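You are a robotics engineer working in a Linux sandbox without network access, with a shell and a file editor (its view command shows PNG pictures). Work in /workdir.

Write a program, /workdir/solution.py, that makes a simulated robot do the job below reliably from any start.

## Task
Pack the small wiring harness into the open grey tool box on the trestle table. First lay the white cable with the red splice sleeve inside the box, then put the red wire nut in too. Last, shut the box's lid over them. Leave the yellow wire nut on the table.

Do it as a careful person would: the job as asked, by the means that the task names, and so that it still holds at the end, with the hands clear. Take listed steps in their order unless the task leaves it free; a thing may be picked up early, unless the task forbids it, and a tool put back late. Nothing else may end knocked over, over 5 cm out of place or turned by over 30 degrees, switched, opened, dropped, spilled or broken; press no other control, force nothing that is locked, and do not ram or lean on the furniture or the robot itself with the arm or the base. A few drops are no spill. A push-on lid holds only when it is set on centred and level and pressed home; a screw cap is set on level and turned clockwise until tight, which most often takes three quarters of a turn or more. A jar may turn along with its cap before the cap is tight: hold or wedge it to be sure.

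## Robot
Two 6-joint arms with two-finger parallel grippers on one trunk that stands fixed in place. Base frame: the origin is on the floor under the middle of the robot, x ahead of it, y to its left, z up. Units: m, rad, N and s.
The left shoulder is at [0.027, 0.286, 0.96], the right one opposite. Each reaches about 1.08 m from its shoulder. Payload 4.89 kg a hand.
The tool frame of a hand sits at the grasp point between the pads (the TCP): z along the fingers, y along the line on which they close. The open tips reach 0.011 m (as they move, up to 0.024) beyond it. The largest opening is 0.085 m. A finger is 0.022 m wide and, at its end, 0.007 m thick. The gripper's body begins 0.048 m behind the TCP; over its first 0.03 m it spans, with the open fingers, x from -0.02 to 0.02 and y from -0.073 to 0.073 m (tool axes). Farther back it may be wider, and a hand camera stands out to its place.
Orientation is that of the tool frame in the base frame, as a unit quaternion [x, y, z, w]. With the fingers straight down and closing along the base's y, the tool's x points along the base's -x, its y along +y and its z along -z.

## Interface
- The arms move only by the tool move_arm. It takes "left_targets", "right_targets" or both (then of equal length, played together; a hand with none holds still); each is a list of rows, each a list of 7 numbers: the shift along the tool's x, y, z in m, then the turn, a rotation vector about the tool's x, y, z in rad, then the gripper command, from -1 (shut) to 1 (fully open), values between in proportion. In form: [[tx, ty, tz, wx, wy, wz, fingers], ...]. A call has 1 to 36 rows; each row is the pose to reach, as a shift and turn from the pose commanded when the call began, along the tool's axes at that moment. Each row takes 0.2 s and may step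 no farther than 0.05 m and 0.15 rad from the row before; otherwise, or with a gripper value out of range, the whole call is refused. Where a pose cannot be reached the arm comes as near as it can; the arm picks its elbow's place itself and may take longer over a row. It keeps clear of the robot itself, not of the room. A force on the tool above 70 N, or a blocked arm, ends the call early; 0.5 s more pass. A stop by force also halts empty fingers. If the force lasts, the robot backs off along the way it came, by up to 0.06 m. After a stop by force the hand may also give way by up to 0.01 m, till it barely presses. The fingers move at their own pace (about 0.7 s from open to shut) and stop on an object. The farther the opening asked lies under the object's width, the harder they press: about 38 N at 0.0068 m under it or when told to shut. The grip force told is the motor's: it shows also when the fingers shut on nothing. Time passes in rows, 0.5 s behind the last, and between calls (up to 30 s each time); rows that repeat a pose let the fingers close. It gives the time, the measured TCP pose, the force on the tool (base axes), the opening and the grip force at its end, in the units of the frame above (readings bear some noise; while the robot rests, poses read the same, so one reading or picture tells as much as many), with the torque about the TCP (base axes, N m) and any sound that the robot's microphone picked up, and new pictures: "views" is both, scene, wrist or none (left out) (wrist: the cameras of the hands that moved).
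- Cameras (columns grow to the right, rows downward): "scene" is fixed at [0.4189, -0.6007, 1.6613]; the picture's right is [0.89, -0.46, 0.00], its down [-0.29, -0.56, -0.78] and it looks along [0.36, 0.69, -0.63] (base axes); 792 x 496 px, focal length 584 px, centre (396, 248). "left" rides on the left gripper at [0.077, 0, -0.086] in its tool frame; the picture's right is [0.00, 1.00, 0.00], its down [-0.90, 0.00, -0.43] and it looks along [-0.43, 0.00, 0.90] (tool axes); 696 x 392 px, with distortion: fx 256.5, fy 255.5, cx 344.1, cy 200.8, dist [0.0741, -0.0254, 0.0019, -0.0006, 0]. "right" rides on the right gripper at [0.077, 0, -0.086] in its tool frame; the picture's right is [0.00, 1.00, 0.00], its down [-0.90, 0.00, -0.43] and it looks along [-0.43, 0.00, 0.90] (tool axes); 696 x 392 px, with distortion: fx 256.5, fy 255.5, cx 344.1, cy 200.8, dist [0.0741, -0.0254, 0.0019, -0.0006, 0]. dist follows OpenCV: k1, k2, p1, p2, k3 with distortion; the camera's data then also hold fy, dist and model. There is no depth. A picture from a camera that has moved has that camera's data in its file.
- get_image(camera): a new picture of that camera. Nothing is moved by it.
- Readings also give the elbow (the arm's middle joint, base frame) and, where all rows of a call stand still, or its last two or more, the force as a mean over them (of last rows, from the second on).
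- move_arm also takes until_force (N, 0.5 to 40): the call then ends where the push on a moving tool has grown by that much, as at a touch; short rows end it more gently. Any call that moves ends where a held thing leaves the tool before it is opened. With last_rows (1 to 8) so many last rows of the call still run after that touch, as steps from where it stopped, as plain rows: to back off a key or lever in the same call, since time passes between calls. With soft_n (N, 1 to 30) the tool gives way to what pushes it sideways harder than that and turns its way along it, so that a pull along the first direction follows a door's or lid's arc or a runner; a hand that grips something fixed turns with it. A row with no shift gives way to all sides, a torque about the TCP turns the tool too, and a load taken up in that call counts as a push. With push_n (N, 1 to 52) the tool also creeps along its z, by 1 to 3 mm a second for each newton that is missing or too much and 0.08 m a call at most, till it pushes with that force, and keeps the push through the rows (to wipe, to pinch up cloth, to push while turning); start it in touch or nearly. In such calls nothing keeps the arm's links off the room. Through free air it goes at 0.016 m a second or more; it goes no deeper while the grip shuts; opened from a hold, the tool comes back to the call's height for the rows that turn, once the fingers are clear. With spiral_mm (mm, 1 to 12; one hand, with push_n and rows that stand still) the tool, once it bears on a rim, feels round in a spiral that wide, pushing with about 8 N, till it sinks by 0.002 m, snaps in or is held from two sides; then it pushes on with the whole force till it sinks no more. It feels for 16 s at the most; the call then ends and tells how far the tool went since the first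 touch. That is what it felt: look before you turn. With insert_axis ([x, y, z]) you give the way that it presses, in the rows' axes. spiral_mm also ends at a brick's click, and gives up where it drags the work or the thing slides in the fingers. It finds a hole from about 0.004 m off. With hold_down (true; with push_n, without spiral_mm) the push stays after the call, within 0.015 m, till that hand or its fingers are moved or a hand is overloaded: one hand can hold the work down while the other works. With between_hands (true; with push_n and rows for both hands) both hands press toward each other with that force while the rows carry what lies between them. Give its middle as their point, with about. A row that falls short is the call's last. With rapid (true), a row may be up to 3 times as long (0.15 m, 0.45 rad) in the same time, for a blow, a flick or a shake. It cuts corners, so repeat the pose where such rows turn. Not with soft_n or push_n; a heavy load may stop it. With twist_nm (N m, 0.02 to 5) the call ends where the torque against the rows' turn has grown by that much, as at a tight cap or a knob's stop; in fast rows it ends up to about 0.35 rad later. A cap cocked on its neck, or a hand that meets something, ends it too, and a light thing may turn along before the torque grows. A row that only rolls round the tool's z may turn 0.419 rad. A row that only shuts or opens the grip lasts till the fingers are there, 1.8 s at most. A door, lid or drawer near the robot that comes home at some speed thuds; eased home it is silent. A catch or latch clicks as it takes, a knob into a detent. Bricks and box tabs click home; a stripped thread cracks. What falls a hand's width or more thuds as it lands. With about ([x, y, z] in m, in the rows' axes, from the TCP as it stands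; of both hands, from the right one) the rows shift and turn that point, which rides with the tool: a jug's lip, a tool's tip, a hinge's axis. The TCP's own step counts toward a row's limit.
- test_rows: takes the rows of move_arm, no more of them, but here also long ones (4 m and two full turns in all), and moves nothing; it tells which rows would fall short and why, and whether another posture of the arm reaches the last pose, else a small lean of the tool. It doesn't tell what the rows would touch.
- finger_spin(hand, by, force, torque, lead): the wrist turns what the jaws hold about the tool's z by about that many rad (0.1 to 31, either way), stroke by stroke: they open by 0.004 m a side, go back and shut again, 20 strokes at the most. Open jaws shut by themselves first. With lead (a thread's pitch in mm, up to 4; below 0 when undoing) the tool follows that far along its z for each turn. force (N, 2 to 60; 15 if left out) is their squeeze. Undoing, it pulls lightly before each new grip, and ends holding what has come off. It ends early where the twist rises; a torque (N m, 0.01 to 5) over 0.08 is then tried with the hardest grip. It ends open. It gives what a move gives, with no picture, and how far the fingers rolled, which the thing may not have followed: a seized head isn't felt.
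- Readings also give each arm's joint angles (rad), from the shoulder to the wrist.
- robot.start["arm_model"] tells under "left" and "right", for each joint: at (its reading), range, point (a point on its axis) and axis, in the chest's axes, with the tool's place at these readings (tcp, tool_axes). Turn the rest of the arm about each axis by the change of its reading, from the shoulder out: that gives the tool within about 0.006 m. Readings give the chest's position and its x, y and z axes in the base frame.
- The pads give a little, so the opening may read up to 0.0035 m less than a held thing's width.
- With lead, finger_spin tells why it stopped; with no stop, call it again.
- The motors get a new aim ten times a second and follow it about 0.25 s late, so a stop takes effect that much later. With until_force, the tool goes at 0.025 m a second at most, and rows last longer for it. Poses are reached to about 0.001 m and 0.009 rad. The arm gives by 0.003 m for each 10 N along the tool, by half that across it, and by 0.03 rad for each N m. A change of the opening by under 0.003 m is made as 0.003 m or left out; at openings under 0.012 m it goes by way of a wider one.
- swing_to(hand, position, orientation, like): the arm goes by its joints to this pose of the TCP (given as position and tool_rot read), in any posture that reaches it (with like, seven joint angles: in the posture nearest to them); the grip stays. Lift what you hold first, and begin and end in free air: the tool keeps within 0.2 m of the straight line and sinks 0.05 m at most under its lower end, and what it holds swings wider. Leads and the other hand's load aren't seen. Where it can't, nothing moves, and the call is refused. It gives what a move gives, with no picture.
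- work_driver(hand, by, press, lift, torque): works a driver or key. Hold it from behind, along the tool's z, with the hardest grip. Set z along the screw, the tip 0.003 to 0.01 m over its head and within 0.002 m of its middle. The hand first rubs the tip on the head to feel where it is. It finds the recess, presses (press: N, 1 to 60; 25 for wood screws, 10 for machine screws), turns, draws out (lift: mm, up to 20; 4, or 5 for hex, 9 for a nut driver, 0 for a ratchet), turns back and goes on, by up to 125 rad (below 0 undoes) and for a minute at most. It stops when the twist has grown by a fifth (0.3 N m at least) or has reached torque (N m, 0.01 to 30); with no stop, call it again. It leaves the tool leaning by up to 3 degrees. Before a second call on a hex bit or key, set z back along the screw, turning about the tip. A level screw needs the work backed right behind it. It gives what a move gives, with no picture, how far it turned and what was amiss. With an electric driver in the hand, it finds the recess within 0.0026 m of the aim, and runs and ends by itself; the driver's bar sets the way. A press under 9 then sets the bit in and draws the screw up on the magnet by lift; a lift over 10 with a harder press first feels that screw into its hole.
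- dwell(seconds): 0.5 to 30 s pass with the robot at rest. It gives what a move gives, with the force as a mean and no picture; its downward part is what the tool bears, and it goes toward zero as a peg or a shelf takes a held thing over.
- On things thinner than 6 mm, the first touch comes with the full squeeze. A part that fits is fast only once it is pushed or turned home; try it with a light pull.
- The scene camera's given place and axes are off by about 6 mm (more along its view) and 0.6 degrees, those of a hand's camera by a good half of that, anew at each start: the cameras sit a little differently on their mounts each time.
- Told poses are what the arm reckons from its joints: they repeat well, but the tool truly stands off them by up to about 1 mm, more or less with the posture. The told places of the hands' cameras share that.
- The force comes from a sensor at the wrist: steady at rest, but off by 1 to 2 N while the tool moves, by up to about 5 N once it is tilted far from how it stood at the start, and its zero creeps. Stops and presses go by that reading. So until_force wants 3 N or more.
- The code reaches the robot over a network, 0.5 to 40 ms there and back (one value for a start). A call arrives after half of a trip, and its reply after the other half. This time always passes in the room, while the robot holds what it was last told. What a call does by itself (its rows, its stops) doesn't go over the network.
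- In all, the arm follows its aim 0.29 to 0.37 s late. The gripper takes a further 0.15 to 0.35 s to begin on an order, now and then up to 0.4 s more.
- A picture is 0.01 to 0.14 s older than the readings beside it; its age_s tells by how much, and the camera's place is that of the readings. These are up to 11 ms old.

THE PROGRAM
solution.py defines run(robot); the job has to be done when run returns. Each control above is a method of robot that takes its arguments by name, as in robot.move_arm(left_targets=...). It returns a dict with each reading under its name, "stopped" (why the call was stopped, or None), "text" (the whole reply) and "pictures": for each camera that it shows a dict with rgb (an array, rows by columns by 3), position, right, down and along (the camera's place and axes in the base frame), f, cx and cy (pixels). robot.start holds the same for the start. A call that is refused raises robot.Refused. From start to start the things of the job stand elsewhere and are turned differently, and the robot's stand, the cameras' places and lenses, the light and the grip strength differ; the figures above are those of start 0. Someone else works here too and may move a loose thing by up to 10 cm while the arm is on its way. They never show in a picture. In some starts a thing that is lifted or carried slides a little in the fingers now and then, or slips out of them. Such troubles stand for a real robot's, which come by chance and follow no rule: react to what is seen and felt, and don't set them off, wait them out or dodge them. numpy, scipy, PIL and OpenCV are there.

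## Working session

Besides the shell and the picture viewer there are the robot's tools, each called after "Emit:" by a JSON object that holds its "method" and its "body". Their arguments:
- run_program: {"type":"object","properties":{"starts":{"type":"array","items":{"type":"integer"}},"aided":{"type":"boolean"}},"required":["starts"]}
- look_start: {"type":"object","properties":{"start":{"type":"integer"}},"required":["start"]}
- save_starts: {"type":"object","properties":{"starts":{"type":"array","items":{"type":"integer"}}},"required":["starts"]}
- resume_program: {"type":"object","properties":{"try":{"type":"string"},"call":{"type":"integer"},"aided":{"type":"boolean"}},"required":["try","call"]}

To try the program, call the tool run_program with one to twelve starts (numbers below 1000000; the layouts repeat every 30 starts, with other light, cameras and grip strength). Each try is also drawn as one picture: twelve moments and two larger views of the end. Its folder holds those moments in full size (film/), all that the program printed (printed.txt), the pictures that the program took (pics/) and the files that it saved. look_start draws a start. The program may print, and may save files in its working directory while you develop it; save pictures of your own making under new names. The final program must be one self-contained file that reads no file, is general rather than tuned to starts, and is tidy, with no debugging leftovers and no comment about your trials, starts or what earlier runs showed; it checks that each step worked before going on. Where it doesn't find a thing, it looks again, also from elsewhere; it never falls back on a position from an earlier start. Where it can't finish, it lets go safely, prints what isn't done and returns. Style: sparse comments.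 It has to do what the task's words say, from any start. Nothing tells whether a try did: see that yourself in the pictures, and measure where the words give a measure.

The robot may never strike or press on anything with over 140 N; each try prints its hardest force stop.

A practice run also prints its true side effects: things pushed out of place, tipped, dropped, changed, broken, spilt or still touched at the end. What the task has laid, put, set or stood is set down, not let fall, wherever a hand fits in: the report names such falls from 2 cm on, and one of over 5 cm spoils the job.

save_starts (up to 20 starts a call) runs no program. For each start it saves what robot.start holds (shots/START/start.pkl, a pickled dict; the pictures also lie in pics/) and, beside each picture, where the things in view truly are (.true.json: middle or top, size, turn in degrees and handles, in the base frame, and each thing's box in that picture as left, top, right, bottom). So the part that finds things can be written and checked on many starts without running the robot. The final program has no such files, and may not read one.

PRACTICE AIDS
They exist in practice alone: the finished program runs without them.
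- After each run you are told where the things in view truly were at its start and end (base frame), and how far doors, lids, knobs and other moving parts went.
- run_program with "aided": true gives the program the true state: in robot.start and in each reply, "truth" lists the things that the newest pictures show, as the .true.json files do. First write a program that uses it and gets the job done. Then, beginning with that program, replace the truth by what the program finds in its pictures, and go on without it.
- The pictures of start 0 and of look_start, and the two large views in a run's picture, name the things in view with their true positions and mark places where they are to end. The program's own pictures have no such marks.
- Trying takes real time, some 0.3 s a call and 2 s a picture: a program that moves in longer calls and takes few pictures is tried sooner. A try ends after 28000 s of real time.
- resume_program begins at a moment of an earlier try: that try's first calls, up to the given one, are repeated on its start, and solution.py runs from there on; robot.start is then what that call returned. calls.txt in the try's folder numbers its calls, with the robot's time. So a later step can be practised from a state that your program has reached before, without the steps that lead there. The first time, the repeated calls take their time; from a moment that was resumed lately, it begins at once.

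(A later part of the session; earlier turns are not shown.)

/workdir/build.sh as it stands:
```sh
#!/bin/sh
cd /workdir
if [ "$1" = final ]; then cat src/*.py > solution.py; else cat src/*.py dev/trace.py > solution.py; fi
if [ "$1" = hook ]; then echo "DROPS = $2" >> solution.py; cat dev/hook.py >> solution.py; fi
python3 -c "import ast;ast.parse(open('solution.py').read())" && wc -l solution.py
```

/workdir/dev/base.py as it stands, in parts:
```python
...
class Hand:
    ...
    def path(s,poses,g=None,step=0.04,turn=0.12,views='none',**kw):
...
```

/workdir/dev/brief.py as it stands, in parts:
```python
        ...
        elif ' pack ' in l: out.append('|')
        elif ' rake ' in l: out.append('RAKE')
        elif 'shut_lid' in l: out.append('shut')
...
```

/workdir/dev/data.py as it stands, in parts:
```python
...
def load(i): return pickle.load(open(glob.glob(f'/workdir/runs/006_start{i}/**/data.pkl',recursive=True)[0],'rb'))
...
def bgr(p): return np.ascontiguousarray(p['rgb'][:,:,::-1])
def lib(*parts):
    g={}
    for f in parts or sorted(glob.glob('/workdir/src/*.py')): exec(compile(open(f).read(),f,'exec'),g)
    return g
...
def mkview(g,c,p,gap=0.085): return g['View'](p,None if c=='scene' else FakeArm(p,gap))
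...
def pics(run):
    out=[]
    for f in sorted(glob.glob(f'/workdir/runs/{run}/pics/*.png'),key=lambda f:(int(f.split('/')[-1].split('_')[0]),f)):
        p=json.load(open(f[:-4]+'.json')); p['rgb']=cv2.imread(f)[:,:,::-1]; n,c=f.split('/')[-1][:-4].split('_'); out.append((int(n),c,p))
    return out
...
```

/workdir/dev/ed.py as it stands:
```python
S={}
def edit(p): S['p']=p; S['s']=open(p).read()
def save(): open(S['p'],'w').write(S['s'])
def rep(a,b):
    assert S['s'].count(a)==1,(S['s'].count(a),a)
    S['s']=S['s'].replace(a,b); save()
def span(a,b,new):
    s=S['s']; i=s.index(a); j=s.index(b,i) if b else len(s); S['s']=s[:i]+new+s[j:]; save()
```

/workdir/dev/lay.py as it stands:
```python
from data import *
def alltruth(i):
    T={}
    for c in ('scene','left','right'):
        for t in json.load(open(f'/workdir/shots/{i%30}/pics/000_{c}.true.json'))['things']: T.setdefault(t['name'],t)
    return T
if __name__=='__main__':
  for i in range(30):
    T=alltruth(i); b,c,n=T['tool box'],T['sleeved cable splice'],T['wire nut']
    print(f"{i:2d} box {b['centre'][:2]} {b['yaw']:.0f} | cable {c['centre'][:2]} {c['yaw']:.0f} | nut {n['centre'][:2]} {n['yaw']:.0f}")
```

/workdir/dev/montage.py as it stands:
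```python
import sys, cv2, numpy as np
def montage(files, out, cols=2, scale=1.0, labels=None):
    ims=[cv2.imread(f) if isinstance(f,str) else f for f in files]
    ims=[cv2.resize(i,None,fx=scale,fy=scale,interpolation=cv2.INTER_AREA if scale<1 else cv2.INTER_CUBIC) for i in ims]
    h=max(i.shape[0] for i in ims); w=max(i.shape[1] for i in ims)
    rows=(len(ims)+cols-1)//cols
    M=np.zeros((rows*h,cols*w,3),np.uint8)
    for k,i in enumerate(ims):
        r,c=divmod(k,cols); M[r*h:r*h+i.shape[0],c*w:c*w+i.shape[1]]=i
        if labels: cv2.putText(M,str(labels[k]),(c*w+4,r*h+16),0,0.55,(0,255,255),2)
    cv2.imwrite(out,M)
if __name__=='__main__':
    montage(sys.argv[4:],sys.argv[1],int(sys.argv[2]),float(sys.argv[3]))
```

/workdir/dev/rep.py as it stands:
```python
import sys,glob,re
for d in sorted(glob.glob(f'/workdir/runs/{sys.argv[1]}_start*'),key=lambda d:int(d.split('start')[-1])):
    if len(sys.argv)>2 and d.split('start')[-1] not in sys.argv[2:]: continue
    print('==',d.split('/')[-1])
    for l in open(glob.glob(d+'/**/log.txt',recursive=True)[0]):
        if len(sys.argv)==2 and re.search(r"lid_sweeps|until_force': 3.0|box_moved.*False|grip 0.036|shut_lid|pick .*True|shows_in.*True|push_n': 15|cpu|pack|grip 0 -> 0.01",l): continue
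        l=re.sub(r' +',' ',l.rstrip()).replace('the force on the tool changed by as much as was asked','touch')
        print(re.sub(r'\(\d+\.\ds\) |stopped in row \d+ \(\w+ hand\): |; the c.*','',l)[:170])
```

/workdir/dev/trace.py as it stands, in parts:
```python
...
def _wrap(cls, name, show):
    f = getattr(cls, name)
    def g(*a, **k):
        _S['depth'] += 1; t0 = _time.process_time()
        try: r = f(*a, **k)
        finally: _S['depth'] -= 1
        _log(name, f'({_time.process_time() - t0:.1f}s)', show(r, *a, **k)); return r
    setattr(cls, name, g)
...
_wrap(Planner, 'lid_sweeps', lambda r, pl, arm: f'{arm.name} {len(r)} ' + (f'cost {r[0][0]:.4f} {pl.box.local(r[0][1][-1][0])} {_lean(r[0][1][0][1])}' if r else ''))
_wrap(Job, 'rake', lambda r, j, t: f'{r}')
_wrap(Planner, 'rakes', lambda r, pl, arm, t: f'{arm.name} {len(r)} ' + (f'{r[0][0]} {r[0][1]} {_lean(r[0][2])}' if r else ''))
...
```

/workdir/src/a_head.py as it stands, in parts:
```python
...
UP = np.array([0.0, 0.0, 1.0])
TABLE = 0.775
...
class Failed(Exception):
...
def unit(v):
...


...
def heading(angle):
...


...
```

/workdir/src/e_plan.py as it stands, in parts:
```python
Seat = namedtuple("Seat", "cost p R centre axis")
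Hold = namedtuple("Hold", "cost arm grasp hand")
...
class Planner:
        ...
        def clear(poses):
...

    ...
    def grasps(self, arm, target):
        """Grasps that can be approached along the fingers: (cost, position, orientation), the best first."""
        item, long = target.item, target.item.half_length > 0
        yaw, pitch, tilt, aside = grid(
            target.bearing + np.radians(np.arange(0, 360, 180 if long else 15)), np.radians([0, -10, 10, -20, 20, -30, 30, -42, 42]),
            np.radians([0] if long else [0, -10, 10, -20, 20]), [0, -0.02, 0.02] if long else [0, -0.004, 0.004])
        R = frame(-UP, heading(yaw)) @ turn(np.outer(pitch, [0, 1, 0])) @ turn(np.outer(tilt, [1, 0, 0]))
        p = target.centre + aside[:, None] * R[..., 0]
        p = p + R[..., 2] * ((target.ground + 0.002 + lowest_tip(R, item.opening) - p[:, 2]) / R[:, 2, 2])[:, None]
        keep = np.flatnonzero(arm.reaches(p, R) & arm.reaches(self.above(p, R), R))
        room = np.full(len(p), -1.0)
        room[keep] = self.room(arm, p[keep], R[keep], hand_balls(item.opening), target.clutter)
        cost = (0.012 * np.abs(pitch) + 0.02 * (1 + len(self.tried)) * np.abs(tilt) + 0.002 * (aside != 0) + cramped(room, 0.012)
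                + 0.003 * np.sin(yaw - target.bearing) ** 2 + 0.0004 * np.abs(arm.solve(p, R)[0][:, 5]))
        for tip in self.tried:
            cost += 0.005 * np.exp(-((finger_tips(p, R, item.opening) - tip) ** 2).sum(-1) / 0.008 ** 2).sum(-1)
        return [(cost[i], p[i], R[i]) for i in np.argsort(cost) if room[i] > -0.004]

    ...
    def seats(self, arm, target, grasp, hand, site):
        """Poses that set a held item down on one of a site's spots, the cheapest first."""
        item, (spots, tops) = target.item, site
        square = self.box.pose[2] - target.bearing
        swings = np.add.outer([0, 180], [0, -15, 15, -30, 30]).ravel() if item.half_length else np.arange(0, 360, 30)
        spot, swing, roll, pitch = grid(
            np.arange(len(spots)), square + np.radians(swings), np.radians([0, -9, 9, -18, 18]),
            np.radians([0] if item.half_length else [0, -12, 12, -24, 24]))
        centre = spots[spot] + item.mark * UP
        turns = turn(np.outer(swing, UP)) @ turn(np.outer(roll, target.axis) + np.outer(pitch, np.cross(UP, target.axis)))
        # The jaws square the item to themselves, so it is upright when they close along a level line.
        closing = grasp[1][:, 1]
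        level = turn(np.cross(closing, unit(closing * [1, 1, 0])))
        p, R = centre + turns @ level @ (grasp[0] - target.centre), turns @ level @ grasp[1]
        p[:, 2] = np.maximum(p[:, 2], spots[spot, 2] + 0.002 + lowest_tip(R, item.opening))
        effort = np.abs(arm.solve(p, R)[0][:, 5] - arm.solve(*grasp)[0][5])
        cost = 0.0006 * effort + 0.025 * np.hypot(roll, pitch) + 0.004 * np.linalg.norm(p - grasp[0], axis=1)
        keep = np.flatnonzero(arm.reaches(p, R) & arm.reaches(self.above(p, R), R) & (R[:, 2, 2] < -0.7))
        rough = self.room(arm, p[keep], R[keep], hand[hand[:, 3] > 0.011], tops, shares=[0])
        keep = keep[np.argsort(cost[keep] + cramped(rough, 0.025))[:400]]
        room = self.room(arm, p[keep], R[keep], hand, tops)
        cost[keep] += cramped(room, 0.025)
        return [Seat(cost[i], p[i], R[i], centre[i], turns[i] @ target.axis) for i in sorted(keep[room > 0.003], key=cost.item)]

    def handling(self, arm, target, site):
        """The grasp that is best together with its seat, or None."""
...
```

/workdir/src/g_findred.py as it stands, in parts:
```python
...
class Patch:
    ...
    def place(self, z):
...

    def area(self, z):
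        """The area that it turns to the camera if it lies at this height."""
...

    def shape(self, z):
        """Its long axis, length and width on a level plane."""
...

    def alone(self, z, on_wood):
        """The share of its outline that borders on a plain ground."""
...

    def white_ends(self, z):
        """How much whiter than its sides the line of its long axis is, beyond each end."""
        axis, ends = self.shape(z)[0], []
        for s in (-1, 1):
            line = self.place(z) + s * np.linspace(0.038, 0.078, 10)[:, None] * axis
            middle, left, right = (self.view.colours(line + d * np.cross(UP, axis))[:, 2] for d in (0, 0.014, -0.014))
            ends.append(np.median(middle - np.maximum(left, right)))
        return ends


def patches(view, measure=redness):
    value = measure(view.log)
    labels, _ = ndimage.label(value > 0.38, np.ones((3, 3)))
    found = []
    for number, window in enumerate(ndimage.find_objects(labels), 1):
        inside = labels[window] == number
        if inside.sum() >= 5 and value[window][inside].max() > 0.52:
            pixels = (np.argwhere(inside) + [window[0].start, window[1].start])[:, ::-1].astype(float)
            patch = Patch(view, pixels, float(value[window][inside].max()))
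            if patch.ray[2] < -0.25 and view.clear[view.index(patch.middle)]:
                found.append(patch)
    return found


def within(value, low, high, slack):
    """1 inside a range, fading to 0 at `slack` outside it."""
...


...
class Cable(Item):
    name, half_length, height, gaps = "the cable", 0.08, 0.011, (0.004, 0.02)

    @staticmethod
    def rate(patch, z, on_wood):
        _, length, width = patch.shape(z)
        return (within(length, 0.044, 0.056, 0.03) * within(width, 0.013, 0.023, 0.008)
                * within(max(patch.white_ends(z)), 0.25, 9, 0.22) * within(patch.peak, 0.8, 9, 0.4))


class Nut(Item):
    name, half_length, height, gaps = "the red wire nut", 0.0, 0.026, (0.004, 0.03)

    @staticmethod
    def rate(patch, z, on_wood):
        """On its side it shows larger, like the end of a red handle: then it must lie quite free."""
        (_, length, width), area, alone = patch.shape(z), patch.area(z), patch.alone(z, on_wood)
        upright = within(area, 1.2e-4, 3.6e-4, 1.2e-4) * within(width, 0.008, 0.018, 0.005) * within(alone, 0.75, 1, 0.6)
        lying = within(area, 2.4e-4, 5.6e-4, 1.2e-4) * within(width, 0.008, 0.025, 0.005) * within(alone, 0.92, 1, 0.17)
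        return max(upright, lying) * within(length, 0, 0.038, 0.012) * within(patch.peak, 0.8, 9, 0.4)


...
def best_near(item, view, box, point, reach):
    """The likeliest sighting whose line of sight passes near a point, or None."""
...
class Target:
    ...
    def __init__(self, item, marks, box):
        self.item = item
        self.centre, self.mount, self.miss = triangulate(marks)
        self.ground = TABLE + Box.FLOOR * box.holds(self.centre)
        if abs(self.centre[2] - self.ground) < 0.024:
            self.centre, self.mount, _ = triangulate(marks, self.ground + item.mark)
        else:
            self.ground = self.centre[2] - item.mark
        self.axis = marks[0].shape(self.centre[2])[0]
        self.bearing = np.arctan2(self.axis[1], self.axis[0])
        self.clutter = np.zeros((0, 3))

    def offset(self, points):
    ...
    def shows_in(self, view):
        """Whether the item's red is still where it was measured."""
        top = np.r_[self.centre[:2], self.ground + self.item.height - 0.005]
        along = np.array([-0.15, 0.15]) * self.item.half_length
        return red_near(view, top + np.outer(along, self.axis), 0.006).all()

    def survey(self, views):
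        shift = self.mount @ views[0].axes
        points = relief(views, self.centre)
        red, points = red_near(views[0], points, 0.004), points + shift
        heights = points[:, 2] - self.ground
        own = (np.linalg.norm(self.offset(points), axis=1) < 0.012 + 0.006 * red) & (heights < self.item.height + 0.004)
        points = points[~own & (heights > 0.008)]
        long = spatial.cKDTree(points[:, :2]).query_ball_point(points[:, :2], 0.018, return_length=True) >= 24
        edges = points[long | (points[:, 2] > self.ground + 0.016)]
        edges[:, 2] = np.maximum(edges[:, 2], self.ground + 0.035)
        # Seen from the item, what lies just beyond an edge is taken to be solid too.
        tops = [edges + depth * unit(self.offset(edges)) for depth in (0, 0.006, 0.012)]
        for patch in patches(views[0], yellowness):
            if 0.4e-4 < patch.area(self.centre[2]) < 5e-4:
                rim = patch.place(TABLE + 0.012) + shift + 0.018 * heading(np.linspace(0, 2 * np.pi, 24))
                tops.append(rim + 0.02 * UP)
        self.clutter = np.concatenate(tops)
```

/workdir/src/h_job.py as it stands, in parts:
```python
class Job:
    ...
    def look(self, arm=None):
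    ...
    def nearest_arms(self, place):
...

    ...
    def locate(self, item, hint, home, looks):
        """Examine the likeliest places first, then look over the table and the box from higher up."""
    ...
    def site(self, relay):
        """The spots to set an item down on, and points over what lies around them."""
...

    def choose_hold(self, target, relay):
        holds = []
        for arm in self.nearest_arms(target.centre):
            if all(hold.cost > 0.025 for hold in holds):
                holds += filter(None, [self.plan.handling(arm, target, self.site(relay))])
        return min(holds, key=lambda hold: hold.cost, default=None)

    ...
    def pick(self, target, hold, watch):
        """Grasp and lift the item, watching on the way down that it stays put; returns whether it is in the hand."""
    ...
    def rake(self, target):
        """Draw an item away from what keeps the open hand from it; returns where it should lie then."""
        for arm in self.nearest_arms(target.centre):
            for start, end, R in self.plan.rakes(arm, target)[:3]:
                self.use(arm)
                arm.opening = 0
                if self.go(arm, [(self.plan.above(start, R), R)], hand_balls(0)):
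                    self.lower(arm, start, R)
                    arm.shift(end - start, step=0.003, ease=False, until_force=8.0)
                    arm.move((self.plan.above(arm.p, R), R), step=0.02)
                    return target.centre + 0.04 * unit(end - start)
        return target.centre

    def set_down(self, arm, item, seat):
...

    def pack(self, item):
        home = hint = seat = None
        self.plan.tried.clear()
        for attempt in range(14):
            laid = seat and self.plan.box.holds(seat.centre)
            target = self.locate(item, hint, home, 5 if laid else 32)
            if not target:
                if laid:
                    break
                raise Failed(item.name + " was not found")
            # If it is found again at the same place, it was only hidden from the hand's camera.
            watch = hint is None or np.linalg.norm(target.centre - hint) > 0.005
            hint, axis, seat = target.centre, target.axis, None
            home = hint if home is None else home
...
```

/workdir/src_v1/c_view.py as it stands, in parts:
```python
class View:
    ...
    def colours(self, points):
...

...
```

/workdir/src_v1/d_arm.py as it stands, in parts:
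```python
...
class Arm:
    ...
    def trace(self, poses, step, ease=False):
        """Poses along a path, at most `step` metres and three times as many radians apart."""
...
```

```bash
cd /workdir; python3 dev/brief.py 017; grep -h -A4 " rakes" runs/017*/log.txt | cut -c1-190
```

```text
017_start153 box[2, 2] L C l2 g12 thud g0 HOOK[-0.25 0.02]->[-0.248 0.024 0.005]y82t0 L C l- r- RAKE L C l1 g12 g0 HOOK[-0.19 -0.02]->[-0.109 -0.037 0.01 ]y39t90 L L C0.779 l5 g10 g0 HOOK[-0.27 0.01]->[-0.21 -0.01 0.006]y-87t90 L L L H H H H H H H H H H H H L m-none H H L L L L H H H H H H H H l H Not done: lay the cable in the box, put the red wire nut in, shut the lid (the cable was not found)
017_start157 box[0, 1] L C l2 g12 thud g0 HOOK[-0.24 0.02]->[-0.238 0.016 0.005]y82t0 L C l- r- RAKE L C l1 g12 g0 HOOK[-0.15 0. ]->[-0.161 0.002 0.009]y-86t180 L C0.779 l- r- | L N l13 g15 thud g0 HOOK[-0.14 0.04]->[-0.126 0.075 0.011]y81t98 L N0.779 l26 r24 g0 L N0.779 l33 r32 TOUCH4@367 L N0.779 l36 r35 TOUCH4@421 L N0.779 l49 r48 TOUCH4@477 L N0.779 l58 r57 g0 L N0.779 l48 r46 g18 set | click shut 
017_start171 box[1, -2] L C l- r2 g12 thud g0 HOOK[-0.24 0.01]->[-0.242 0.012 0.005]y-89t0 L C l- r- RAKE L C l- r2 g12 thud g0 HOOK[-0.26 0.02]->[-0.282 0.044 0.006]y-89t90 L C l- r3 g10 g0 HOOK[-0.23 0.02]->[-0.292 0.025 0.005]y-0t0 L L C l- r3 g12 set | L N l- r14 g14 thud g0 HOOK[-0.15 0.02]->[-0.171 -0.01 0.011]y-53t98 L N0.779 l- r23 GONE@436 L N0.779 l- r29 g2 L N0.779 l- r25 GONE@549 L N0.779 l- r33 g19 set | click shut 
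[  98.9]      rakes (3.3s) left 226 [0.7675 0.037  0.8039] [0.7772 0.0982 0.8039] z [-0.05 -0.34 -0.94] y [ 0.78  0.57 -0.25]
[ 126.5]    rake (3.3s) [0.776  0.0901 0.7836]
[ 130.6]    look_at (0.4s) [0.776  0.0901 0.7836] 0 left 1824
[ 144.4]    measure (1.6s) the cable [0.7745 0.1112 0.7834] r 1.00 yaw -178 ground 0.775 miss 0.5 pts 693 ERR [0.5 1.2 3.4]
[ 144.4]    handling (0.3s) left [0.7745 0.1112 0.801 ] z [ 0.  0. -1.] y [-0.03  1.    0.  ] cost 1.8
--
[  93.7]      rakes (4.4s) left 188 [0.706  0.0807 0.803 ] [0.715  0.1421 0.803 ] z [-0.08 -0.57 -0.82] y [ 0.99 -0.15  0.  ]
[ 122.1]    rake (4.5s) [0.713  0.1285 0.7828]
[ 125.7]    look_at (0.3s) [0.713  0.1285 0.7828] 0 left 2123
[ 139.2]    measure (1.6s) the cable [0.7163 0.1497 0.7828] r 1.00 yaw 171 ground 0.775 miss 0.5 pts 1521 ERR [ 0.3 -0.3  2.8]
[ 139.2]    handling (0.3s) left [0.7163 0.1497 0.801 ] z [ 0.  0. -1.] y [0.15 0.99 0.  ] cost 1.4
--
[ 105.6]      rakes (0.9s) left 297 [ 0.6319 -0.0444  0.8034] [ 0.5702 -0.051   0.8034] z [ 0.42  0.04 -0.91] y [-0.11  0.99  0.  ]
[ 132.6]    rake (1.0s) [ 0.5803 -0.0499  0.7819]
[ 135.6]    look_at (0.4s) [ 0.5803 -0.0499  0.7819] 0 left 1981
[ 147.8]    measure (1.6s) the cable [ 0.5611 -0.0524  0.782 ] r 1.00 yaw 96 ground 0.775 miss 0.5 pts 1005 ERR [1.1 0.6 2. ]
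[ 147.8]    handling (1.7s) left none
```

```bash
cd /workdir; python3 dev/rep.py 017 157 | grep -v "shows_in\|look_at\|pick F\|0.036 ->" | cut -c1-170 | sed -n '22,52p'; python3 dev/rep.py 017 171 | grep -v "look_at\|pick F\|0.036 ->\|left none" | cut -c1-170 | sed -n '48,72p'; python3 dev/rep.py 017 153 | tail -38 | head -8; python3 - <<'E'
import sys; sys.path.insert(0,'dev')
from data import *
P=[q for q in pics('017_start153') if q[1]!='scene']
print([q[0] for q in P][-36:])
montage([bgr(q[2]) for q in P[-37:-31]],'view/a.png',2,1,[q[0] for q in P[-37:-31]])
E
```

```text
[ 168.7] HOOK[-0.15 0. ]->[-0.161 0.002 0.009]y-86t180
[ 185.4] measure the cable [0.6927 0.0116 0.7864] r 1.00 yaw -177 ground 0.779 miss 0.4 pts 2973 ERR [ 0.7 -0.4 2.4]
[ 185.4] handling left none
[ 185.4] handling right none
[ 185.4] pack the cable [-0.1604 0.0023 0.0264]
[ 206.6] measure the red wire nut [0.9767 0.2319 0.7818] r 1.00 yaw 72 ground 0.775 miss 0.4 pts 6309 ERR [-0.3 -0.1 -6.2]
[ 206.6] handling left [0.9771 0.232 0.8025] z [ 0.17 0.03 -0.98] y [-0.2 0.98 0. ] cost 13.5
[ 227.6] grip 0 -> 0.0152 [0.9773 0.2318 0.8025]
[ 230.6] pick True left gap 0.0152
[ 238.5] !! heard: thud
[ 238.5] grip 0.03 -> 0.03 [ 0.7316 -0.0079 0.9723]
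[ 240.8] grip 0 -> 0.0 [ 0.7316 -0.0079 0.9723]
[ 240.8] HOOK[-0.14 0.04]->[-0.126 0.075 0.011]y81t98
[ 259.3] measure the red wire nut [ 0.7656 -0.0203 0.7864] r 1.00 yaw 83 ground 0.779 miss 0.2 pts 4614 ERR [0.6 2.7 0.4]
[ 259.3] handling left [ 0.7524 -0.0305 0.8073] z [ 0.4 0.3 -0.87] y [ 0.61 -0.79 0. ] cost 26.4
[ 259.3] handling right [ 0.7524 -0.0305 0.8073] z [ 0.4 0.3 -0.87] y [ 0.61 -0.79 0. ] cost 24.6
[ 299.1] grip 0 -> 0.0 [ 0.7526 -0.031 0.8092]
[ 333.7] measure the red wire nut [ 0.7707 -0.0112 0.7864] r 0.93 yaw 47 ground 0.779 miss 0.5 pts 4422 ERR [1.7 2.8 0.4]
[ 333.7] handling left [ 0.7566 -0.0201 0.8073] z [ 0.42 0.27 -0.87] y [-0.53 0.85 0. ] cost 33.9
[ 333.7] handling right [ 0.7566 -0.0201 0.8073] z [ 0.42 0.27 -0.87] y [-0.53 0.85 0. ] cost 32.6
[ 367.9] . right {'until_force': 4.0} [ 0.7551 -0.021 0.8091] F [-0.6 1. 0.5] gap 0.036 touch; the []
[ 394.8] measure the red wire nut [ 0.7715 -0.0113 0.7863] r 1.00 yaw 48 ground 0.779 miss 0.3 pts 4668 ERR [1.5 2.7 0.3]
[ 394.8] handling left [ 0.76 -0.0152 0.8073] z [ 0.47 0.16 -0.87] y [-0.32 0.95 0. ] cost 36.6
[ 394.8] handling right [ 0.76 -0.0152 0.8073] z [ 0.47 0.16 -0.87] y [-0.32 0.95 0. ] cost 35.7
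[ 421.7] . right {'until_force': 4.0} [ 0.7587 -0.0151 0.8086] F [-1.2 1. 0.4] gap 0.036 touch; the []
[ 448.5] measure the red wire nut [ 0.7715 -0.0112 0.7863] r 1.00 yaw 52 ground 0.779 miss 0.3 pts 4611 ERR [1.5 2.8 0.3]
[ 448.5] handling left [ 0.7603 -0.0158 0.8073] z [ 0.46 0.19 -0.87] y [-0.37 0.93 0. ] cost 49.3
[ 448.5] handling right [ 0.7603 -0.0158 0.8073] z [ 0.46 0.19 -0.87] y [-0.37 0.93 0. ] cost 48.3
[ 477.3] . right {'until_force': 4.0} [ 0.7596 -0.016 0.8081] F [-1. 0.8 0.3] gap 0.036 touch; the []
[ 504.3] measure the red wire nut [ 0.7731 -0.0112 0.7864] r 1.00 yaw 54 ground 0.779 miss 0.4 pts 4911 ERR [1.1 2.8 0.4]
[ 504.3] handling left [ 0.7579 -0.0181 0.8073] z [ 0.46 0.21 -0.87] y [-0.41 0.91 0. ] cost 58.5
[ 362.7] shows_in True
[ 367.6] shows_in True
[ 369.9] grip 0 -> 0.0143 [0.5015 0.1306 0.8032]
[ 373.1] pick True right gap 0.0143
[ 378.8] !! heard: thud
[ 378.8] grip 0.03 -> 0.0297 [ 0.714 -0.0318 0.9742]
[ 380.8] grip 0 -> 0.0 [ 0.714 -0.0318 0.9742]
[ 380.8] HOOK[-0.15 0.02]->[-0.171 -0.01 0.011]y-53t98
[ 405.2] measure the red wire nut [ 0.6919 -0.0633 0.7857] r 1.00 yaw -142 ground 0.779 miss 0.2 pts 1920 ERR [-1.1 -2.3 -0.3]
[ 405.2] handling right [ 0.6955 -0.0627 0.8073] z [-0.34 -0.05 -0.94] y [-0.15 0.99 0. ] cost 23.7
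[ 431.4] shows_in True
[ 436.2] shows_in False
[ 463.5] measure the red wire nut [ 0.6919 -0.0631 0.7858] r 1.00 yaw -143 ground 0.779 miss 0.3 pts 1899 ERR [-1.1 -2.1 -0.2]
[ 463.5] handling right [ 0.6997 -0.0642 0.8073] z [-0.34 0.05 -0.94] y [0.14 0.99 0. ] cost 29.0
[ 493.6] grip 0 -> 0.0021 [ 0.7035 -0.0638 0.8167]
[ 523.2] measure the red wire nut [ 0.6883 -0.0368 0.7857] r 1.00 yaw 164 ground 0.779 miss 0.2 pts 1875 ERR [-1.7 0.2 -0.3]
[ 523.2] handling right [ 0.6919 -0.0369 0.8073] z [-0.34 0. -0.94] y [0.01 1. 0. ] cost 25.9
[ 544.5] shows_in True
[ 549.4] shows_in False
[ 576.1] measure the red wire nut [ 0.6882 -0.0369 0.7857] r 1.00 yaw 162 ground 0.779 miss 0.2 pts 1395 ERR [-1.8 0.1 -0.3]
[ 576.1] handling right [ 0.6961 -0.0373 0.8073] z [-0.34 0.02 -0.94] y [0.05 1. 0. ] cost 33.7
[ 606.4] grip 0 -> 0.0189 [ 0.6959 -0.0368 0.8068]
[ 609.5] pick True right gap 0.0168
[ 616.5] box_moved False [ 0.8622 -0.0343] 5.5 err [ 2.1582 -2.2834] 0.5
[ 633.5] set_down True local [ 0.0924 -0.013 0.0326] z [ 0.34 -0.06 -0.94] y [-0.17 -0.99 0. ] cost 4.5
[ 220.8] pick True left gap 0.0101
[ 233.4] grip 0.03 -> 0.0296 [0.7601 0.0691 0.9745]
[ 235.7] grip 0 -> 0.0 [0.7601 0.0691 0.9745]
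[ 235.7] HOOK[-0.27 0.01]->[-0.21 -0.01 0.006]y-87t90
[ 238.0] look_at [0.7601 0.0691 0.775 ] 0 left 1847
[ 240.2] look_at [0.734 0.0101 0.782 ] 0 left 1672
[ 242.8] look_at [0.7601 0.0691 0.775 ] 0 left 1847
[ 245.4] look_at [0.7 0.15 0.775] 0.17 left 1582
[133, 135, 137, 139, 142, 144, 146, 148, 153, 155, 158, 160, 164, 166, 168, 170, 172, 174, 176, 178, 181, 183, 185, 187, 189, 192, 194, 196, 198, 200, 202, 205, 208, 210, 212, 216]
```

View /workdir/view/a.png

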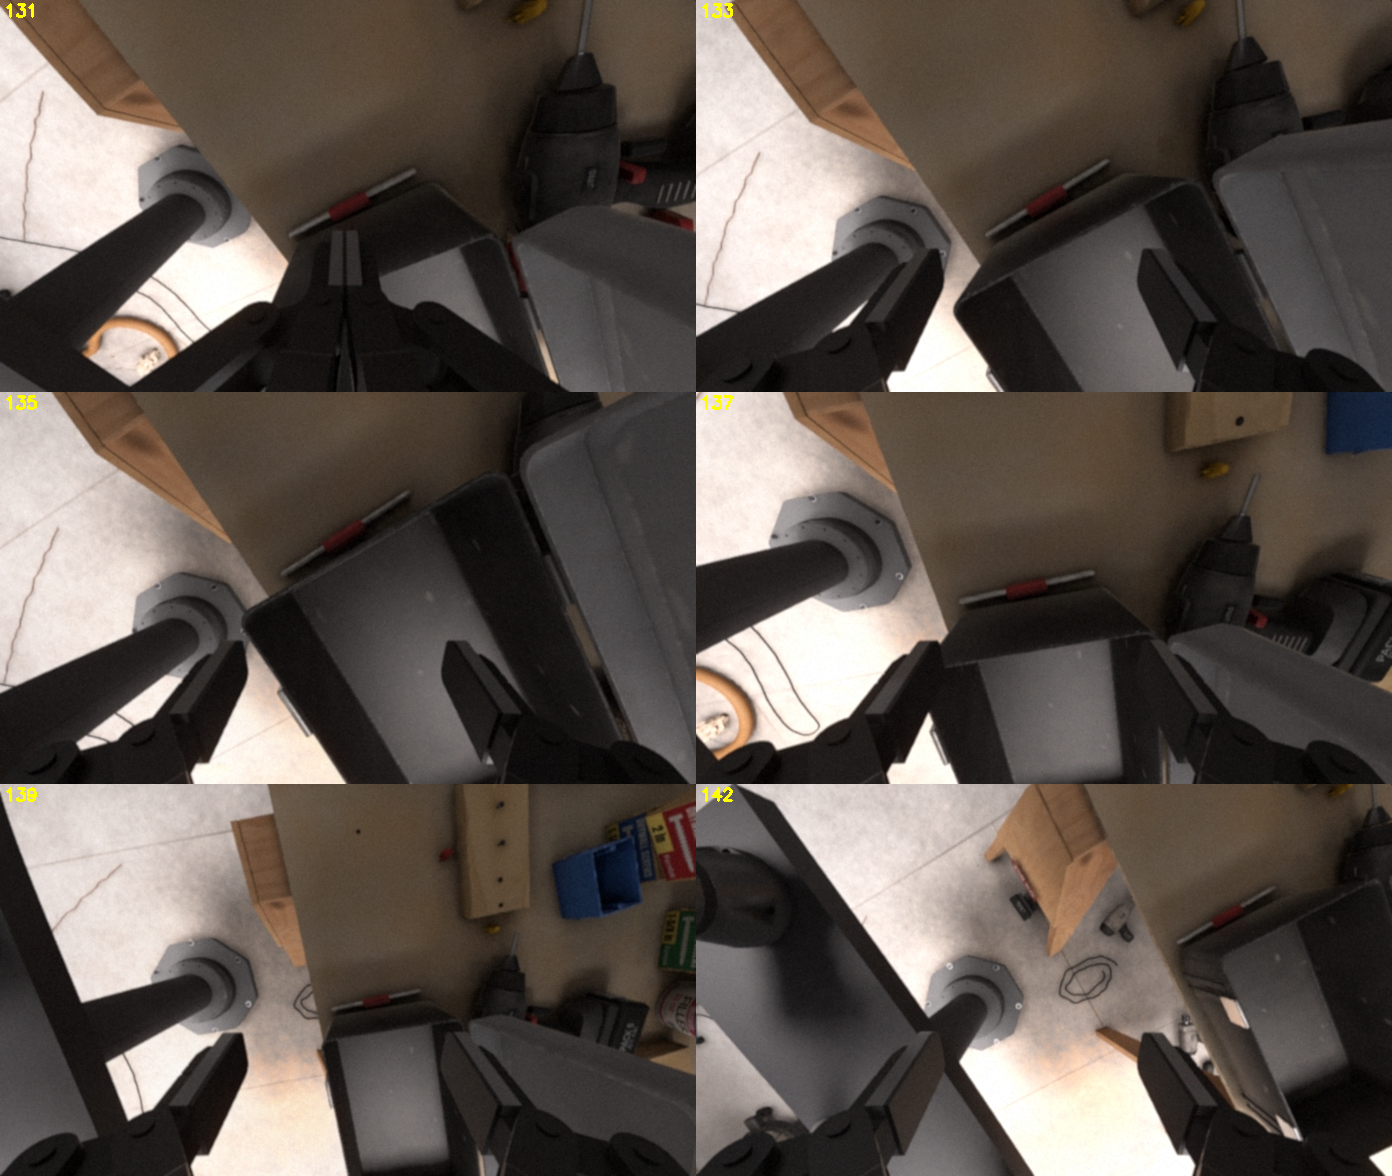

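```bash
cd /workdir/dev; cat > t_feat2.py <<'E'
from data import *
g=lib(); np.set_printoptions(precision=3,suppress=True,linewidth=220)
run,n0,n1=sys.argv[1],int(sys.argv[2]),int(sys.argv[3]); pos=np.array(sys.argv[4:7],float)
for n,c,p in pics(run):
    if not n0<=n<=n1: continue
    v=mkview(g,c,p)
    for pa in g['patches'](v):
        z=pos[2]
        if np.linalg.norm(pa.place(z)-pos)<0.03:
            _,l,w=pa.shape(z)
            print(f'{n} {c} area {pa.area(z)*1e4:.2f} l {l:.3f} w {w:.3f} peak {pa.peak:.2f} alone {pa.alone(z,True):.2f} ends {np.array(pa.white_ends(z))} nut {g["Nut"].rate(pa,z,True):.2f} cable {g["Cable"].rate(pa,z,True):.2f}')
E
python3 t_feat2.py 017_start153 100 145 0.735 0.012 0.782; python3 t_feat2.py 017_start153 10 30 0.758 0.26 0.782
```

```text
130 scene area 9.52 l 0.050 w 0.024 peak 1.00 alone 0.42 ends [0.813 0.209] nut 0.00 cable 0.89
131 left area 10.60 l 0.054 w 0.022 peak 1.04 alone 0.45 ends [0.324 0.172] nut 0.00 cable 1.00
133 left area 10.37 l 0.053 w 0.020 peak 1.02 alone 0.49 ends [ 0.105 -0.346] nut 0.00 cable 0.34
135 left area 9.45 l 0.052 w 0.018 peak 1.05 alone 0.48 ends [-0.518  0.018] nut 0.00 cable 0.00
137 left area 10.66 l 0.052 w 0.022 peak 1.00 alone 0.68 ends [0.188 0.045] nut 0.00 cable 0.72
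139 left area 10.42 l 0.051 w 0.021 peak 1.01 alone 0.59 ends [ 0.124 -0.053] nut 0.00 cable 0.43
142 left area 9.32 l 0.052 w 0.021 peak 1.07 alone 0.52 ends [ 0.195 -0.239] nut 0.00 cable 0.75
11 right area 8.31 l 0.050 w 0.023 peak 1.00 alone 1.00 ends [0.439 0.333] nut 0.00 cable 1.00
12 scene area 8.40 l 0.050 w 0.018 peak 1.09 alone 1.00 ends [0.445 0.607] nut 0.00 cable 1.00
16 left area 9.45 l 0.052 w 0.018 peak 1.07 alone 1.00 ends [0.529 0.455] nut 0.00 cable 1.00
18 left area 9.38 l 0.052 w 0.018 peak 1.06 alone 1.00 ends [0.519 0.486] nut 0.00 cable 1.00
21 left area 9.45 l 0.052 w 0.018 peak 1.10 alone 1.00 ends [0.542 0.498] nut 0.00 cable 1.00
23 left area 9.36 l 0.052 w 0.018 peak 1.10 alone 0.99 ends [0.529 0.466] nut 0.00 cable 1.00
25 left area 9.48 l 0.052 w 0.018 peak 1.05 alone 0.98 ends [0.522 0.47 ] nut 0.00 cable 1.00
28 left area 9.47 l 0.051 w 0.018 peak 1.10 alone 1.00 ends [0.564 0.501] nut 0.00 cable 1.00
```

```bash
cd /workdir/dev; cat > t_ends.py <<'E'
from data import *
from lay import alltruth
import re
g=lib(); Box=g['Box']; UP=g['UP']; np.set_printoptions(precision=2,suppress=True,linewidth=220)
def ends(pa,z,angles,mode,w=0.014):
    b=np.arctan2(*pa.shape(z)[0][1::-1]); best=[]
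    for a in angles:
        axis=g['heading'](b+np.radians(a)); e=[]
        for s in (-1,1):
            line=pa.place(z)+s*np.linspace(0.038,0.078,10)[:,None]*axis
            m,l,r=(pa.view.colours(line+d*np.cross(UP,axis))[:,2] for d in (0,w,-w))
            e.append(np.median(m-(np.maximum(l,r) if mode=='max' else (l+r)/2)))
        best.append(e)
    return np.max(best,0)
def feats(pa,z):
    A=[-8,-4,0,4,8]
    return [ends(pa,z,[0],'max').max(),ends(pa,z,A,'max').max(),ends(pa,z,A,'max',0.01).max(),ends(pa,z,A,'max',0.01).min(),ends(pa,z,A,'mean',0.01).min()]
for n,c,p in pics('017_start153'):
    if 130<=n<=145:
        v=mkview(g,c,p)
        for pa in g['patches'](v):
            if np.linalg.norm(pa.place(.782)-[0.735,0.012,0.782])<0.03: print(n,np.array(feats(pa,0.782)))
T=[];F=[]
for d in sorted(glob.glob('/workdir/runs/01[2-6]_*')):
    run=d.split('/')[-1]; i=int(run.split('start')[1]); c0=np.array(alltruth(i)['sleeved cable splice']['centre'])
    for n,c,p in pics(run)[:14]:
        v=mkview(g,c,p)
        for pa in g['patches'](v):
            z=0.782; _,l,w=pa.shape(z); W=g['within']
            if W(l,0.044,0.056,0.03)*W(w,0.013,0.023,0.008)*W(pa.peak,0.8,9,0.4)>0.3 and np.linalg.norm(pa.place(z)[:2])<1.3:
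                (T if np.linalg.norm(pa.place(z)-c0)<0.04 else F).append(feats(pa,z))
print(len(T),len(F)); print(np.percentile(T,[0,2,5,25,50],axis=0).T); print(np.percentile(F,[50,75,90,95,99],axis=0).T)
E
python3 t_ends.py
```

```text
130 [0.81 0.81 0.85 0.69 1.24]
131 [0.32 0.53 0.66 0.59 1.01]
133 [0.1  0.43 0.49 0.48 1.  ]
135 [0.02 0.34 0.39 0.34 0.91]
137 [0.19 0.55 0.69 0.58 1.11]
139 [0.12 0.42 0.49 0.4  1.03]
142 [0.2  0.34 0.45 0.42 0.9 ]
358 497
[[-0.02  0.28  0.33  0.39  0.44]
 [ 0.24  0.32  0.34  0.4   0.45]
 [ 0.25  0.28  0.34  0.43  0.5 ]
 [-0.01  0.2   0.27  0.39  0.44]
 [ 0.    0.28  0.34  0.45  0.53]]
[[-0.02 -0.    0.03  0.1   0.35]
 [ 0.    0.03  0.11  0.21  0.43]
 [ 0.    0.02  0.07  0.13  0.36]
 [-0.04 -0.01 -0.    0.01  0.04]
 [ 0.02  0.04  0.09  0.13  0.27]]
```

```bash
cd /workdir/dev; python3 - <<'E'
from data import *
import collections
O=sum([pickle.load(open(f'/workdir/view/ring{k}.pkl','rb')) for k in (0,1)],[])
G=collections.defaultdict(list)
for o in O:
    if o['near'] and o['true'] and o['rating']>0.3: G[o['run'],round(o['place'][0]*25),round(o['place'][1]*25)].append(o['area']*1e4)
print(sorted((round(float(np.median(v)),1),k[0][2:]) for k,v in G.items() if len(v)>=4))
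E
```

```text
[(1.4, '6_start171'), (1.5, '6_start161'), (1.6, '2_start110'), (1.7, '2_start97'), (1.7, '2_start97'), (1.7, '3_start128'), (1.7, '5_start148'), (1.7, '6_start150'), (1.8, '3_start124'), (1.8, '3_start129'), (1.8, '4_start132'), (1.8, '4_start133'), (1.8, '4_start137'), (1.9, '3_start124'), (1.9, '3_start126'), (1.9, '3_start129'), (1.9, '3_start130'), (1.9, '4_start132'), (1.9, '5_start142'), (2.0, '4_start135'), (2.0, '5_start146'), (2.0, '5_start149'), (2.1, '5_start145'), (2.2, '4_start138'), (2.2, '4_start139'), (2.2, '6_start153'), (2.3, '5_start143'), (2.4, '6_start164'), (2.8, '3_start125'), (2.8, '6_start164'), (2.8, '6_start171'), (3.1, '2_start111'), (4.0, '6_start161'), (4.4, '6_start153')]
```

```bash
cd /workdir; python3 - <<'E'
import sys; sys.path.insert(0,'dev')
from ed import *
edit('src/g_findred.py')
span('    def white_ends(self, z):','\n\ndef patches','''    def white_end(self, z):
        """How much whiter than its sides a line is that goes on from one of its ends."""
        axis = self.shape(z)[0]
        ways = heading(np.arctan2(axis[1], axis[0]) + np.radians(np.add.outer([0, 180], [-8, -4, 0, 4, 8]).ravel()))
        lines = self.place(z) + np.linspace(0.038, 0.078, 10)[:, None, None] * ways
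        middle, left, right = (self.view.colours(lines + d * np.cross(UP, ways))[..., 2] for d in (0, 0.01, -0.01))
        return np.median(middle - np.maximum(left, right), 0).max()
''')
rep("within(max(patch.white_ends(z)), 0.25, 9, 0.22)","within(patch.white_end(z), 0.28, 9, 0.2)")
rep('name, half_length, height, gaps = "the cable", 0.08, 0.011, (0.004, 0.02)','name, half_length, gaps = "the cable", 0.08, (0.004, 0.02)')
rep('name, half_length, height, gaps = "the red wire nut", 0.0, 0.026, (0.004, 0.03)','name, half_length, gaps = "the red wire nut", 0.0, (0.004, 0.03)')
rep('''        self.clutter = np.zeros((0, 3))
''','''        self.standing = np.median([patch.area(self.centre[2]) for patch in marks]) < 3.4e-4
        self.height = 0.026 if self.standing else 0.015
        self.clutter = np.zeros((0, 3))
''')
rep("self.ground + self.item.height - 0.005]","self.ground + self.height - 0.006]")
rep("heights < self.item.height + 0.004","heights < self.height + 0.004")
edit('src/e_plan.py')
rep("np.radians([0] if long else [0, -10, 10, -20, 20])","np.radians([0, -10, 10, -20, 20] if target.standing else [0])")
edit('src/h_job.py')
span('    def choose_hold(','    @staticmethod\n    def lower','''    def choose_hold(self, target):
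        """The best hold to bring an item into the box or, as a relay for the other hand, to where the last one lay."""
        for relay in (False, True) if self.vacated else (False,):
            holds = []
            for arm in self.nearest_arms(target.centre):
                if all(hold.cost > 0.025 for hold in holds):
                    holds += filter(None, [self.plan.handling(arm, target, self.site(relay))])
            if holds:
                return min(holds, key=lambda hold: hold.cost), relay
        return None, False

''')
rep("returns where it should lie then.","returns whether there was room to.")
rep('''                    return target.centre + 0.04 * unit(end - start)
        return target.centre
''','''                    self.plan.tried.clear()
                    return True
        return False
''')
span('    def pack(self, item):','    @staticmethod\n    def lid_height','''    def bring(self, target, inside, watch):
        """One try at getting an item into the box; returns where to look for it next, and its seat if it was set down."""
        hold, relay = self.choose_hold(target)
        awkward = not hold or hold.cost > 0.02 and (inside or len(self.plan.tried) > 2)
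        if awkward and self.rake(target) or not hold or not self.pick(target, hold, watch):
            return target.centre, None
        self.plan.tried.clear()
        seat = self.place(target, hold, relay)
        if not seat:
            return np.r_[hold.arm.p[:2], TABLE], None
        if not (inside or relay):
            self.vacated = np.array([[*target.centre[:2], target.ground]]), target.clutter
        return seat.centre, seat

    def pack(self, item):
        home = hint = seat = None
        retries = 4  # for laying down anew what has fallen into the box
        for _ in range(14):
            laid = seat and self.plan.box.holds(seat.centre)
            seen = laid and best_near(item, self.look(seat.arm), self.plan.box, hint, 0.04)
            if seen and self.plan.box.holds(seen.place):
                return self.keep_clear_of(item.line(seen.place, seat.axis))
            target = self.locate(item, hint, home, 5 if laid else 32)
            if not target and laid:
                return self.keep_clear_of(item.line(seat.centre, seat.axis))
            if not target:
                raise Failed(item.name + " was not found")
            inside = self.plan.box.holds(target.centre) and target.ground < TABLE + 0.02
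            retries -= inside
            if inside and (laid or retries < 0):
                return self.keep_clear_of(item.line(target.centre, target.axis))
            # If it is found again at the same place, it was only hidden from the hand's camera.
            watch = hint is None or np.linalg.norm(target.centre - hint) > 0.005
            home = target.centre if home is None else home
            hint, seat = self.bring(target, inside, watch)
            self.seen[item].clear()
        raise Failed(item.name + " could not be picked up")

    def keep_clear_of(self, points):
        self.packed = np.vstack([self.packed, points + 0.015 * UP])

''')
edit('src/e_plan.py')
rep('"cost p R centre axis"','"cost arm p R centre axis"')
rep("        return [Seat(cost[i], p[i], R[i], centre[i], turns[i] @ target.axis) for i in sorted(keep[room > 0.003], key=cost.item)]",
    "        best = sorted(keep[room > 0.003], key=cost.item)\n        return [Seat(cost[i], arm, p[i], R[i], centre[i], turns[i] @ target.axis) for i in best]")
edit('dev/trace.py')
rep("_wrap(Job, 'rake', lambda r, j, t: f'{r}')","_wrap(Job, 'rake', lambda r, j, t: f'{r}')")
edit('dev/brief.py')
rep("out.append('RAKE')","out.append('RAKE' if 'True' in l else 'norake')")
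E
./build.sh hook "[[((.21,.22),(-.02,.02),(85,95)), ((.14,.2),(-.03,.03),(-60,60)), ((.16,.24),(-.03,.03),(-30,30))], [((.1,.18),(-.06,.06),(0,180)), ((.21,.25),(-.06,.06),(0,180))]]"
```

```text
1320 solution.py
```

Emit:
{"method": "run_program", "body": {"starts": [157,153,164], "aided": true}}

```text
start 157: the program ran to its end; ended at 693 s after 260 calls; force stops 0; side effects: splice red was dropped, not set down; sleeved cable splice was let fall 17 cm into its place; picture: runs/018_start157/film.png
truly, at the start (base frame, m): sleeved cable splice middle [0.686, 0.339, 0.78], turned 125.0 degrees; tool box middle [0.69, -0.15, 0.836], turned -90.0 degrees; wire nut middle [0.977, 0.232, 0.788], turned 70.0 degrees; tool box lid middle [0.865, -0.15, 0.992], turned to 105.0 degrees (shut 0.0, open 105.0)
truly, at the end (base frame, m): sleeved cable splice middle [0.706, 0.063, 0.781], turned -3.0 degrees; tool box middle [0.69, -0.15, 0.837], turned -90.0 degrees; wire nut middle [0.977, 0.232, 0.788], turned 70.0 degrees; tool box lid middle [0.865, -0.15, 0.992], turned to 105.0 degrees (shut 0.0, open 105.0)
truly, parts that move: tool box lid turns from 0 (shut) to 105 (open) degrees: 105 at the start, 105 to 105 on the way, 105 at the end; screw gun chuck turns from 0 (shut) to 360 (open) degrees: -0 at the start, -0 to -0 on the way, -0 at the end; screw gun direction switch slides from 0 (shut) to 8 (open) mm: 0 at the start, 0 to 0 on the way, 0 at the end; third cleat screw slides from 0 (shut) to 16 (open) mm: -0 at the start, -0 to -0 on the way, -0 at the end; screw gun trigger slides from 0 (shut) to 8 (open) mm: -0 at the start, -0 to -0 on the way, -0 at the end; second cleat screw slides from 0 (shut) to 10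 (open) mm: 0 at the start, 0 to 0 on the way, 0 at the end; pack five release button turns from 0 (shut) to 12 (open) degrees: -0 at the start, -0 to -0 on the way, -0 at the end
Not done: lay the cable in the box, put the red wire nut in, shut the lid (the cable could not be picked up)

start 153: the program ran to its end; ended at 665 s after 275 calls; force stops 0; side effects: splice red was dropped, not set down; sleeved cable splice was let fall 17 cm into its place; picture: runs/018_start153/film.png
truly, at the start (base frame, m): sleeved cable splice middle [0.758, 0.26, 0.78], turned 152.0 degrees; tool box middle [0.74, -0.2, 0.836], turned -90.0 degrees; wire nut middle [0.884, 0.238, 0.788], turned -138.0 degrees; tool box lid middle [0.915, -0.2, 0.992], turned to 105.0 degrees (shut 0.0, open 105.0)
truly, at the end (base frame, m): sleeved cable splice middle [0.76, 0.013, 0.781], turned -8.0 degrees; tool box middle [0.74, -0.2, 0.837], turned -90.0 degrees; wire nut middle [0.884, 0.238, 0.788], turned -138.0 degrees; tool box lid middle [0.915, -0.2, 0.992], turned to 105.0 degrees (shut 0.0, open 105.0)
truly, parts that move: tool box lid turns from 0 (shut) to 105 (open) degrees: 105 at the start, 105 to 105 on the way, 105 at the end; screw gun chuck turns from 0 (shut) to 360 (open) degrees: -0 at the start, -0 to -0 on the way, -0 at the end; screw gun direction switch slides from 0 (shut) to 8 (open) mm: 0 at the start, 0 to 0 on the way, 0 at the end; screw gun trigger slides from 0 (shut) to 8 (open) mm: -0 at the start, -0 to -0 on the way, -0 at the end; third cleat screw slides from 0 (shut) to 16 (open) mm: -0 at the start, -0 to -0 on the way, -0 at the end; pack five release button turns from 0 (shut) to 12 (open) degrees: -0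 at the start, -0 to -0 on the way, -0 at the end; second cleat screw slides from 0 (shut) to 10 (open) mm: 0 at the start, 0 to 0 on the way, 0 at the end; first cleat screw slides from 0 (shut) to 10 (open) mm: 0 at the start, 0 to 0 on the way, 0 at the end
Not done: lay the cable in the box, put the red wire nut in, shut the lid (the cable could not be picked up)

start 164: the program ran to its end; ended at 670 s after 283 calls; force stops 0; side effects: table wirenut1 on the floor; splice red was dropped, not set down; sleeved cable splice was let fall 10 cm into its place; picture: runs/018_start164/film.png
truly, at the start (base frame, m): sleeved cable splice middle [0.782, 0.384, 0.78], turned 161.0 degrees; tool box middle [0.717, -0.06, 0.836], turned 82.0 degrees; wire nut middle [0.886, 0.254, 0.788], turned 3.0 degrees; tool box lid middle [0.544, -0.035, 0.992], turned to 105.0 degrees (shut 0.0, open 105.0)
truly, at the end (base frame, m): sleeved cable splice middle [0.742, 0.08, 0.784], turned -159.0 degrees; tool box middle [0.717, -0.06, 0.836], turned 82.0 degrees; tool box lid middle [0.544, -0.035, 0.992], turned to 105.0 degrees (shut 0.0, open 105.0)
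truly, parts that move: tool box lid turns from 0 (shut) to 105 (open) degrees: 105 at the start, 105 to 105 on the way, 105 at the end; screw gun chuck turns from 0 (shut) to 360 (open) degrees: -0 at the start, -0 to -0 on the way, -0 at the end; second cleat screw slides from 0 (shut) to 10 (open) mm: 0 at the start, 0 to 0 on the way, 0 at the end; third cleat screw slides from 0 (shut) to 16 (open) mm: -0 at the start, -0 to -0 on the way, -0 at the end; first cleat screw slides from 0 (shut) to 10 (open) mm: 0 at the start, 0 to 0 on the way, 0 at the end; screw gun direction switch slides from 0 (shut) to 8 (open) mm: 0 at the start, 0 to 0 on the way, 0 at the end; screw gun trigger slides from 0 (shut) to 8 (open) mm: -0 at the start, -0 to -0 on the way, -0 at the end; pack five release button turns from 0 (shut) to 12 (open) degrees: -0 at the start, -0 to -0 on the way, -0 at the end
Not done: put the red wire nut in, shut the lid (the red wire nut was not found)
```

```bash
cd /workdir; python3 dev/brief.py 018
```

```text
018_start153 box[2, 1] L C l2 GONE@64 L L C l3 g12 thud g0 HOOK[-0.21 0.01]->[-0.223 0.015 0.006]y83t90 L C l- r- TOUCH4@151 RAKE L C l- r- TOUCH4@193 RAKE L C l- r- TOUCH4@239 RAKE L C l- r- TOUCH4@284 RAKE L C l- r- TOUCH4@328 RAKE L C l- r- TOUCH4@372 RAKE L C0.793 l- r- RAKE L C l- r- TOUCH4@458 RAKE L C0.794 l- r- RAKE L C0.793 l- r- RAKE L m-none L C0.792 l- r- RAKE L C0.793 l- r- RAKE Not done: lay the cable in the box, put the red wire nut in, shut the lid (the cable could not be picked up)
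018_start157 box[0, 1] L C l2 g12 thud g0 HOOK[-0.22 0.01]->[-0.226 0.013 0.006]y88t90 L C l- r- TOUCH4@116 RAKE L C l- r- TOUCH4@163 RAKE L C l- r- TOUCH4@212 RAKE L C l- r- TOUCH4@253 RAKE L C l- r- TOUCH4@303 RAKE L C l- r- TOUCH4@345 RAKE L C l- r- TOUCH4@385 RAKE L C l- r- TOUCH4@435 RAKE L C l- r- TOUCH4@484 RAKE L C l- r- TOUCH4@537 RAKE L C l- r- TOUCH4@584 RAKE L C l- r- TOUCH4@630 RAKE L C l- r- TOUCH4@681 RAKE Not done: lay the cable in the box, put the red wire nut in, shut the lid (the cable could not be picked up)
018_start164 box[-2, 2] L C l13 g12 thud g0 HOOK[0.22 0.01]->[0.294 0.008 0.006]y80t90 L L C l12 g10 g0 HOOK[0.14 0. ]->[ 0.141 -0.007 0.009]y-61t180 L C0.779 l- r- norake L C0.779 l- r- norake L C0.779 l- r- norake L C0.779 l- r- norake L C0.779 | L N l19 g16 thud g0 HOOK[0.11 0.05]->[0.132 0.067 0.011]y33t98 L N0.779 l42 r49 norake TOUCH4@345 L N0.779 l41 r53 norake TOUCH4@394 L N0.779 l62 r50 norake g12 thud g0 HOOK[0.24 0.05]->[ 0.398 1.648 -0.762]y37t0 L L L L H L H H H H H H H L H H H H H L L L L L L L L H H L H H Not done: put the red wire nut in, shut the lid (the red wire nut was not found)
```

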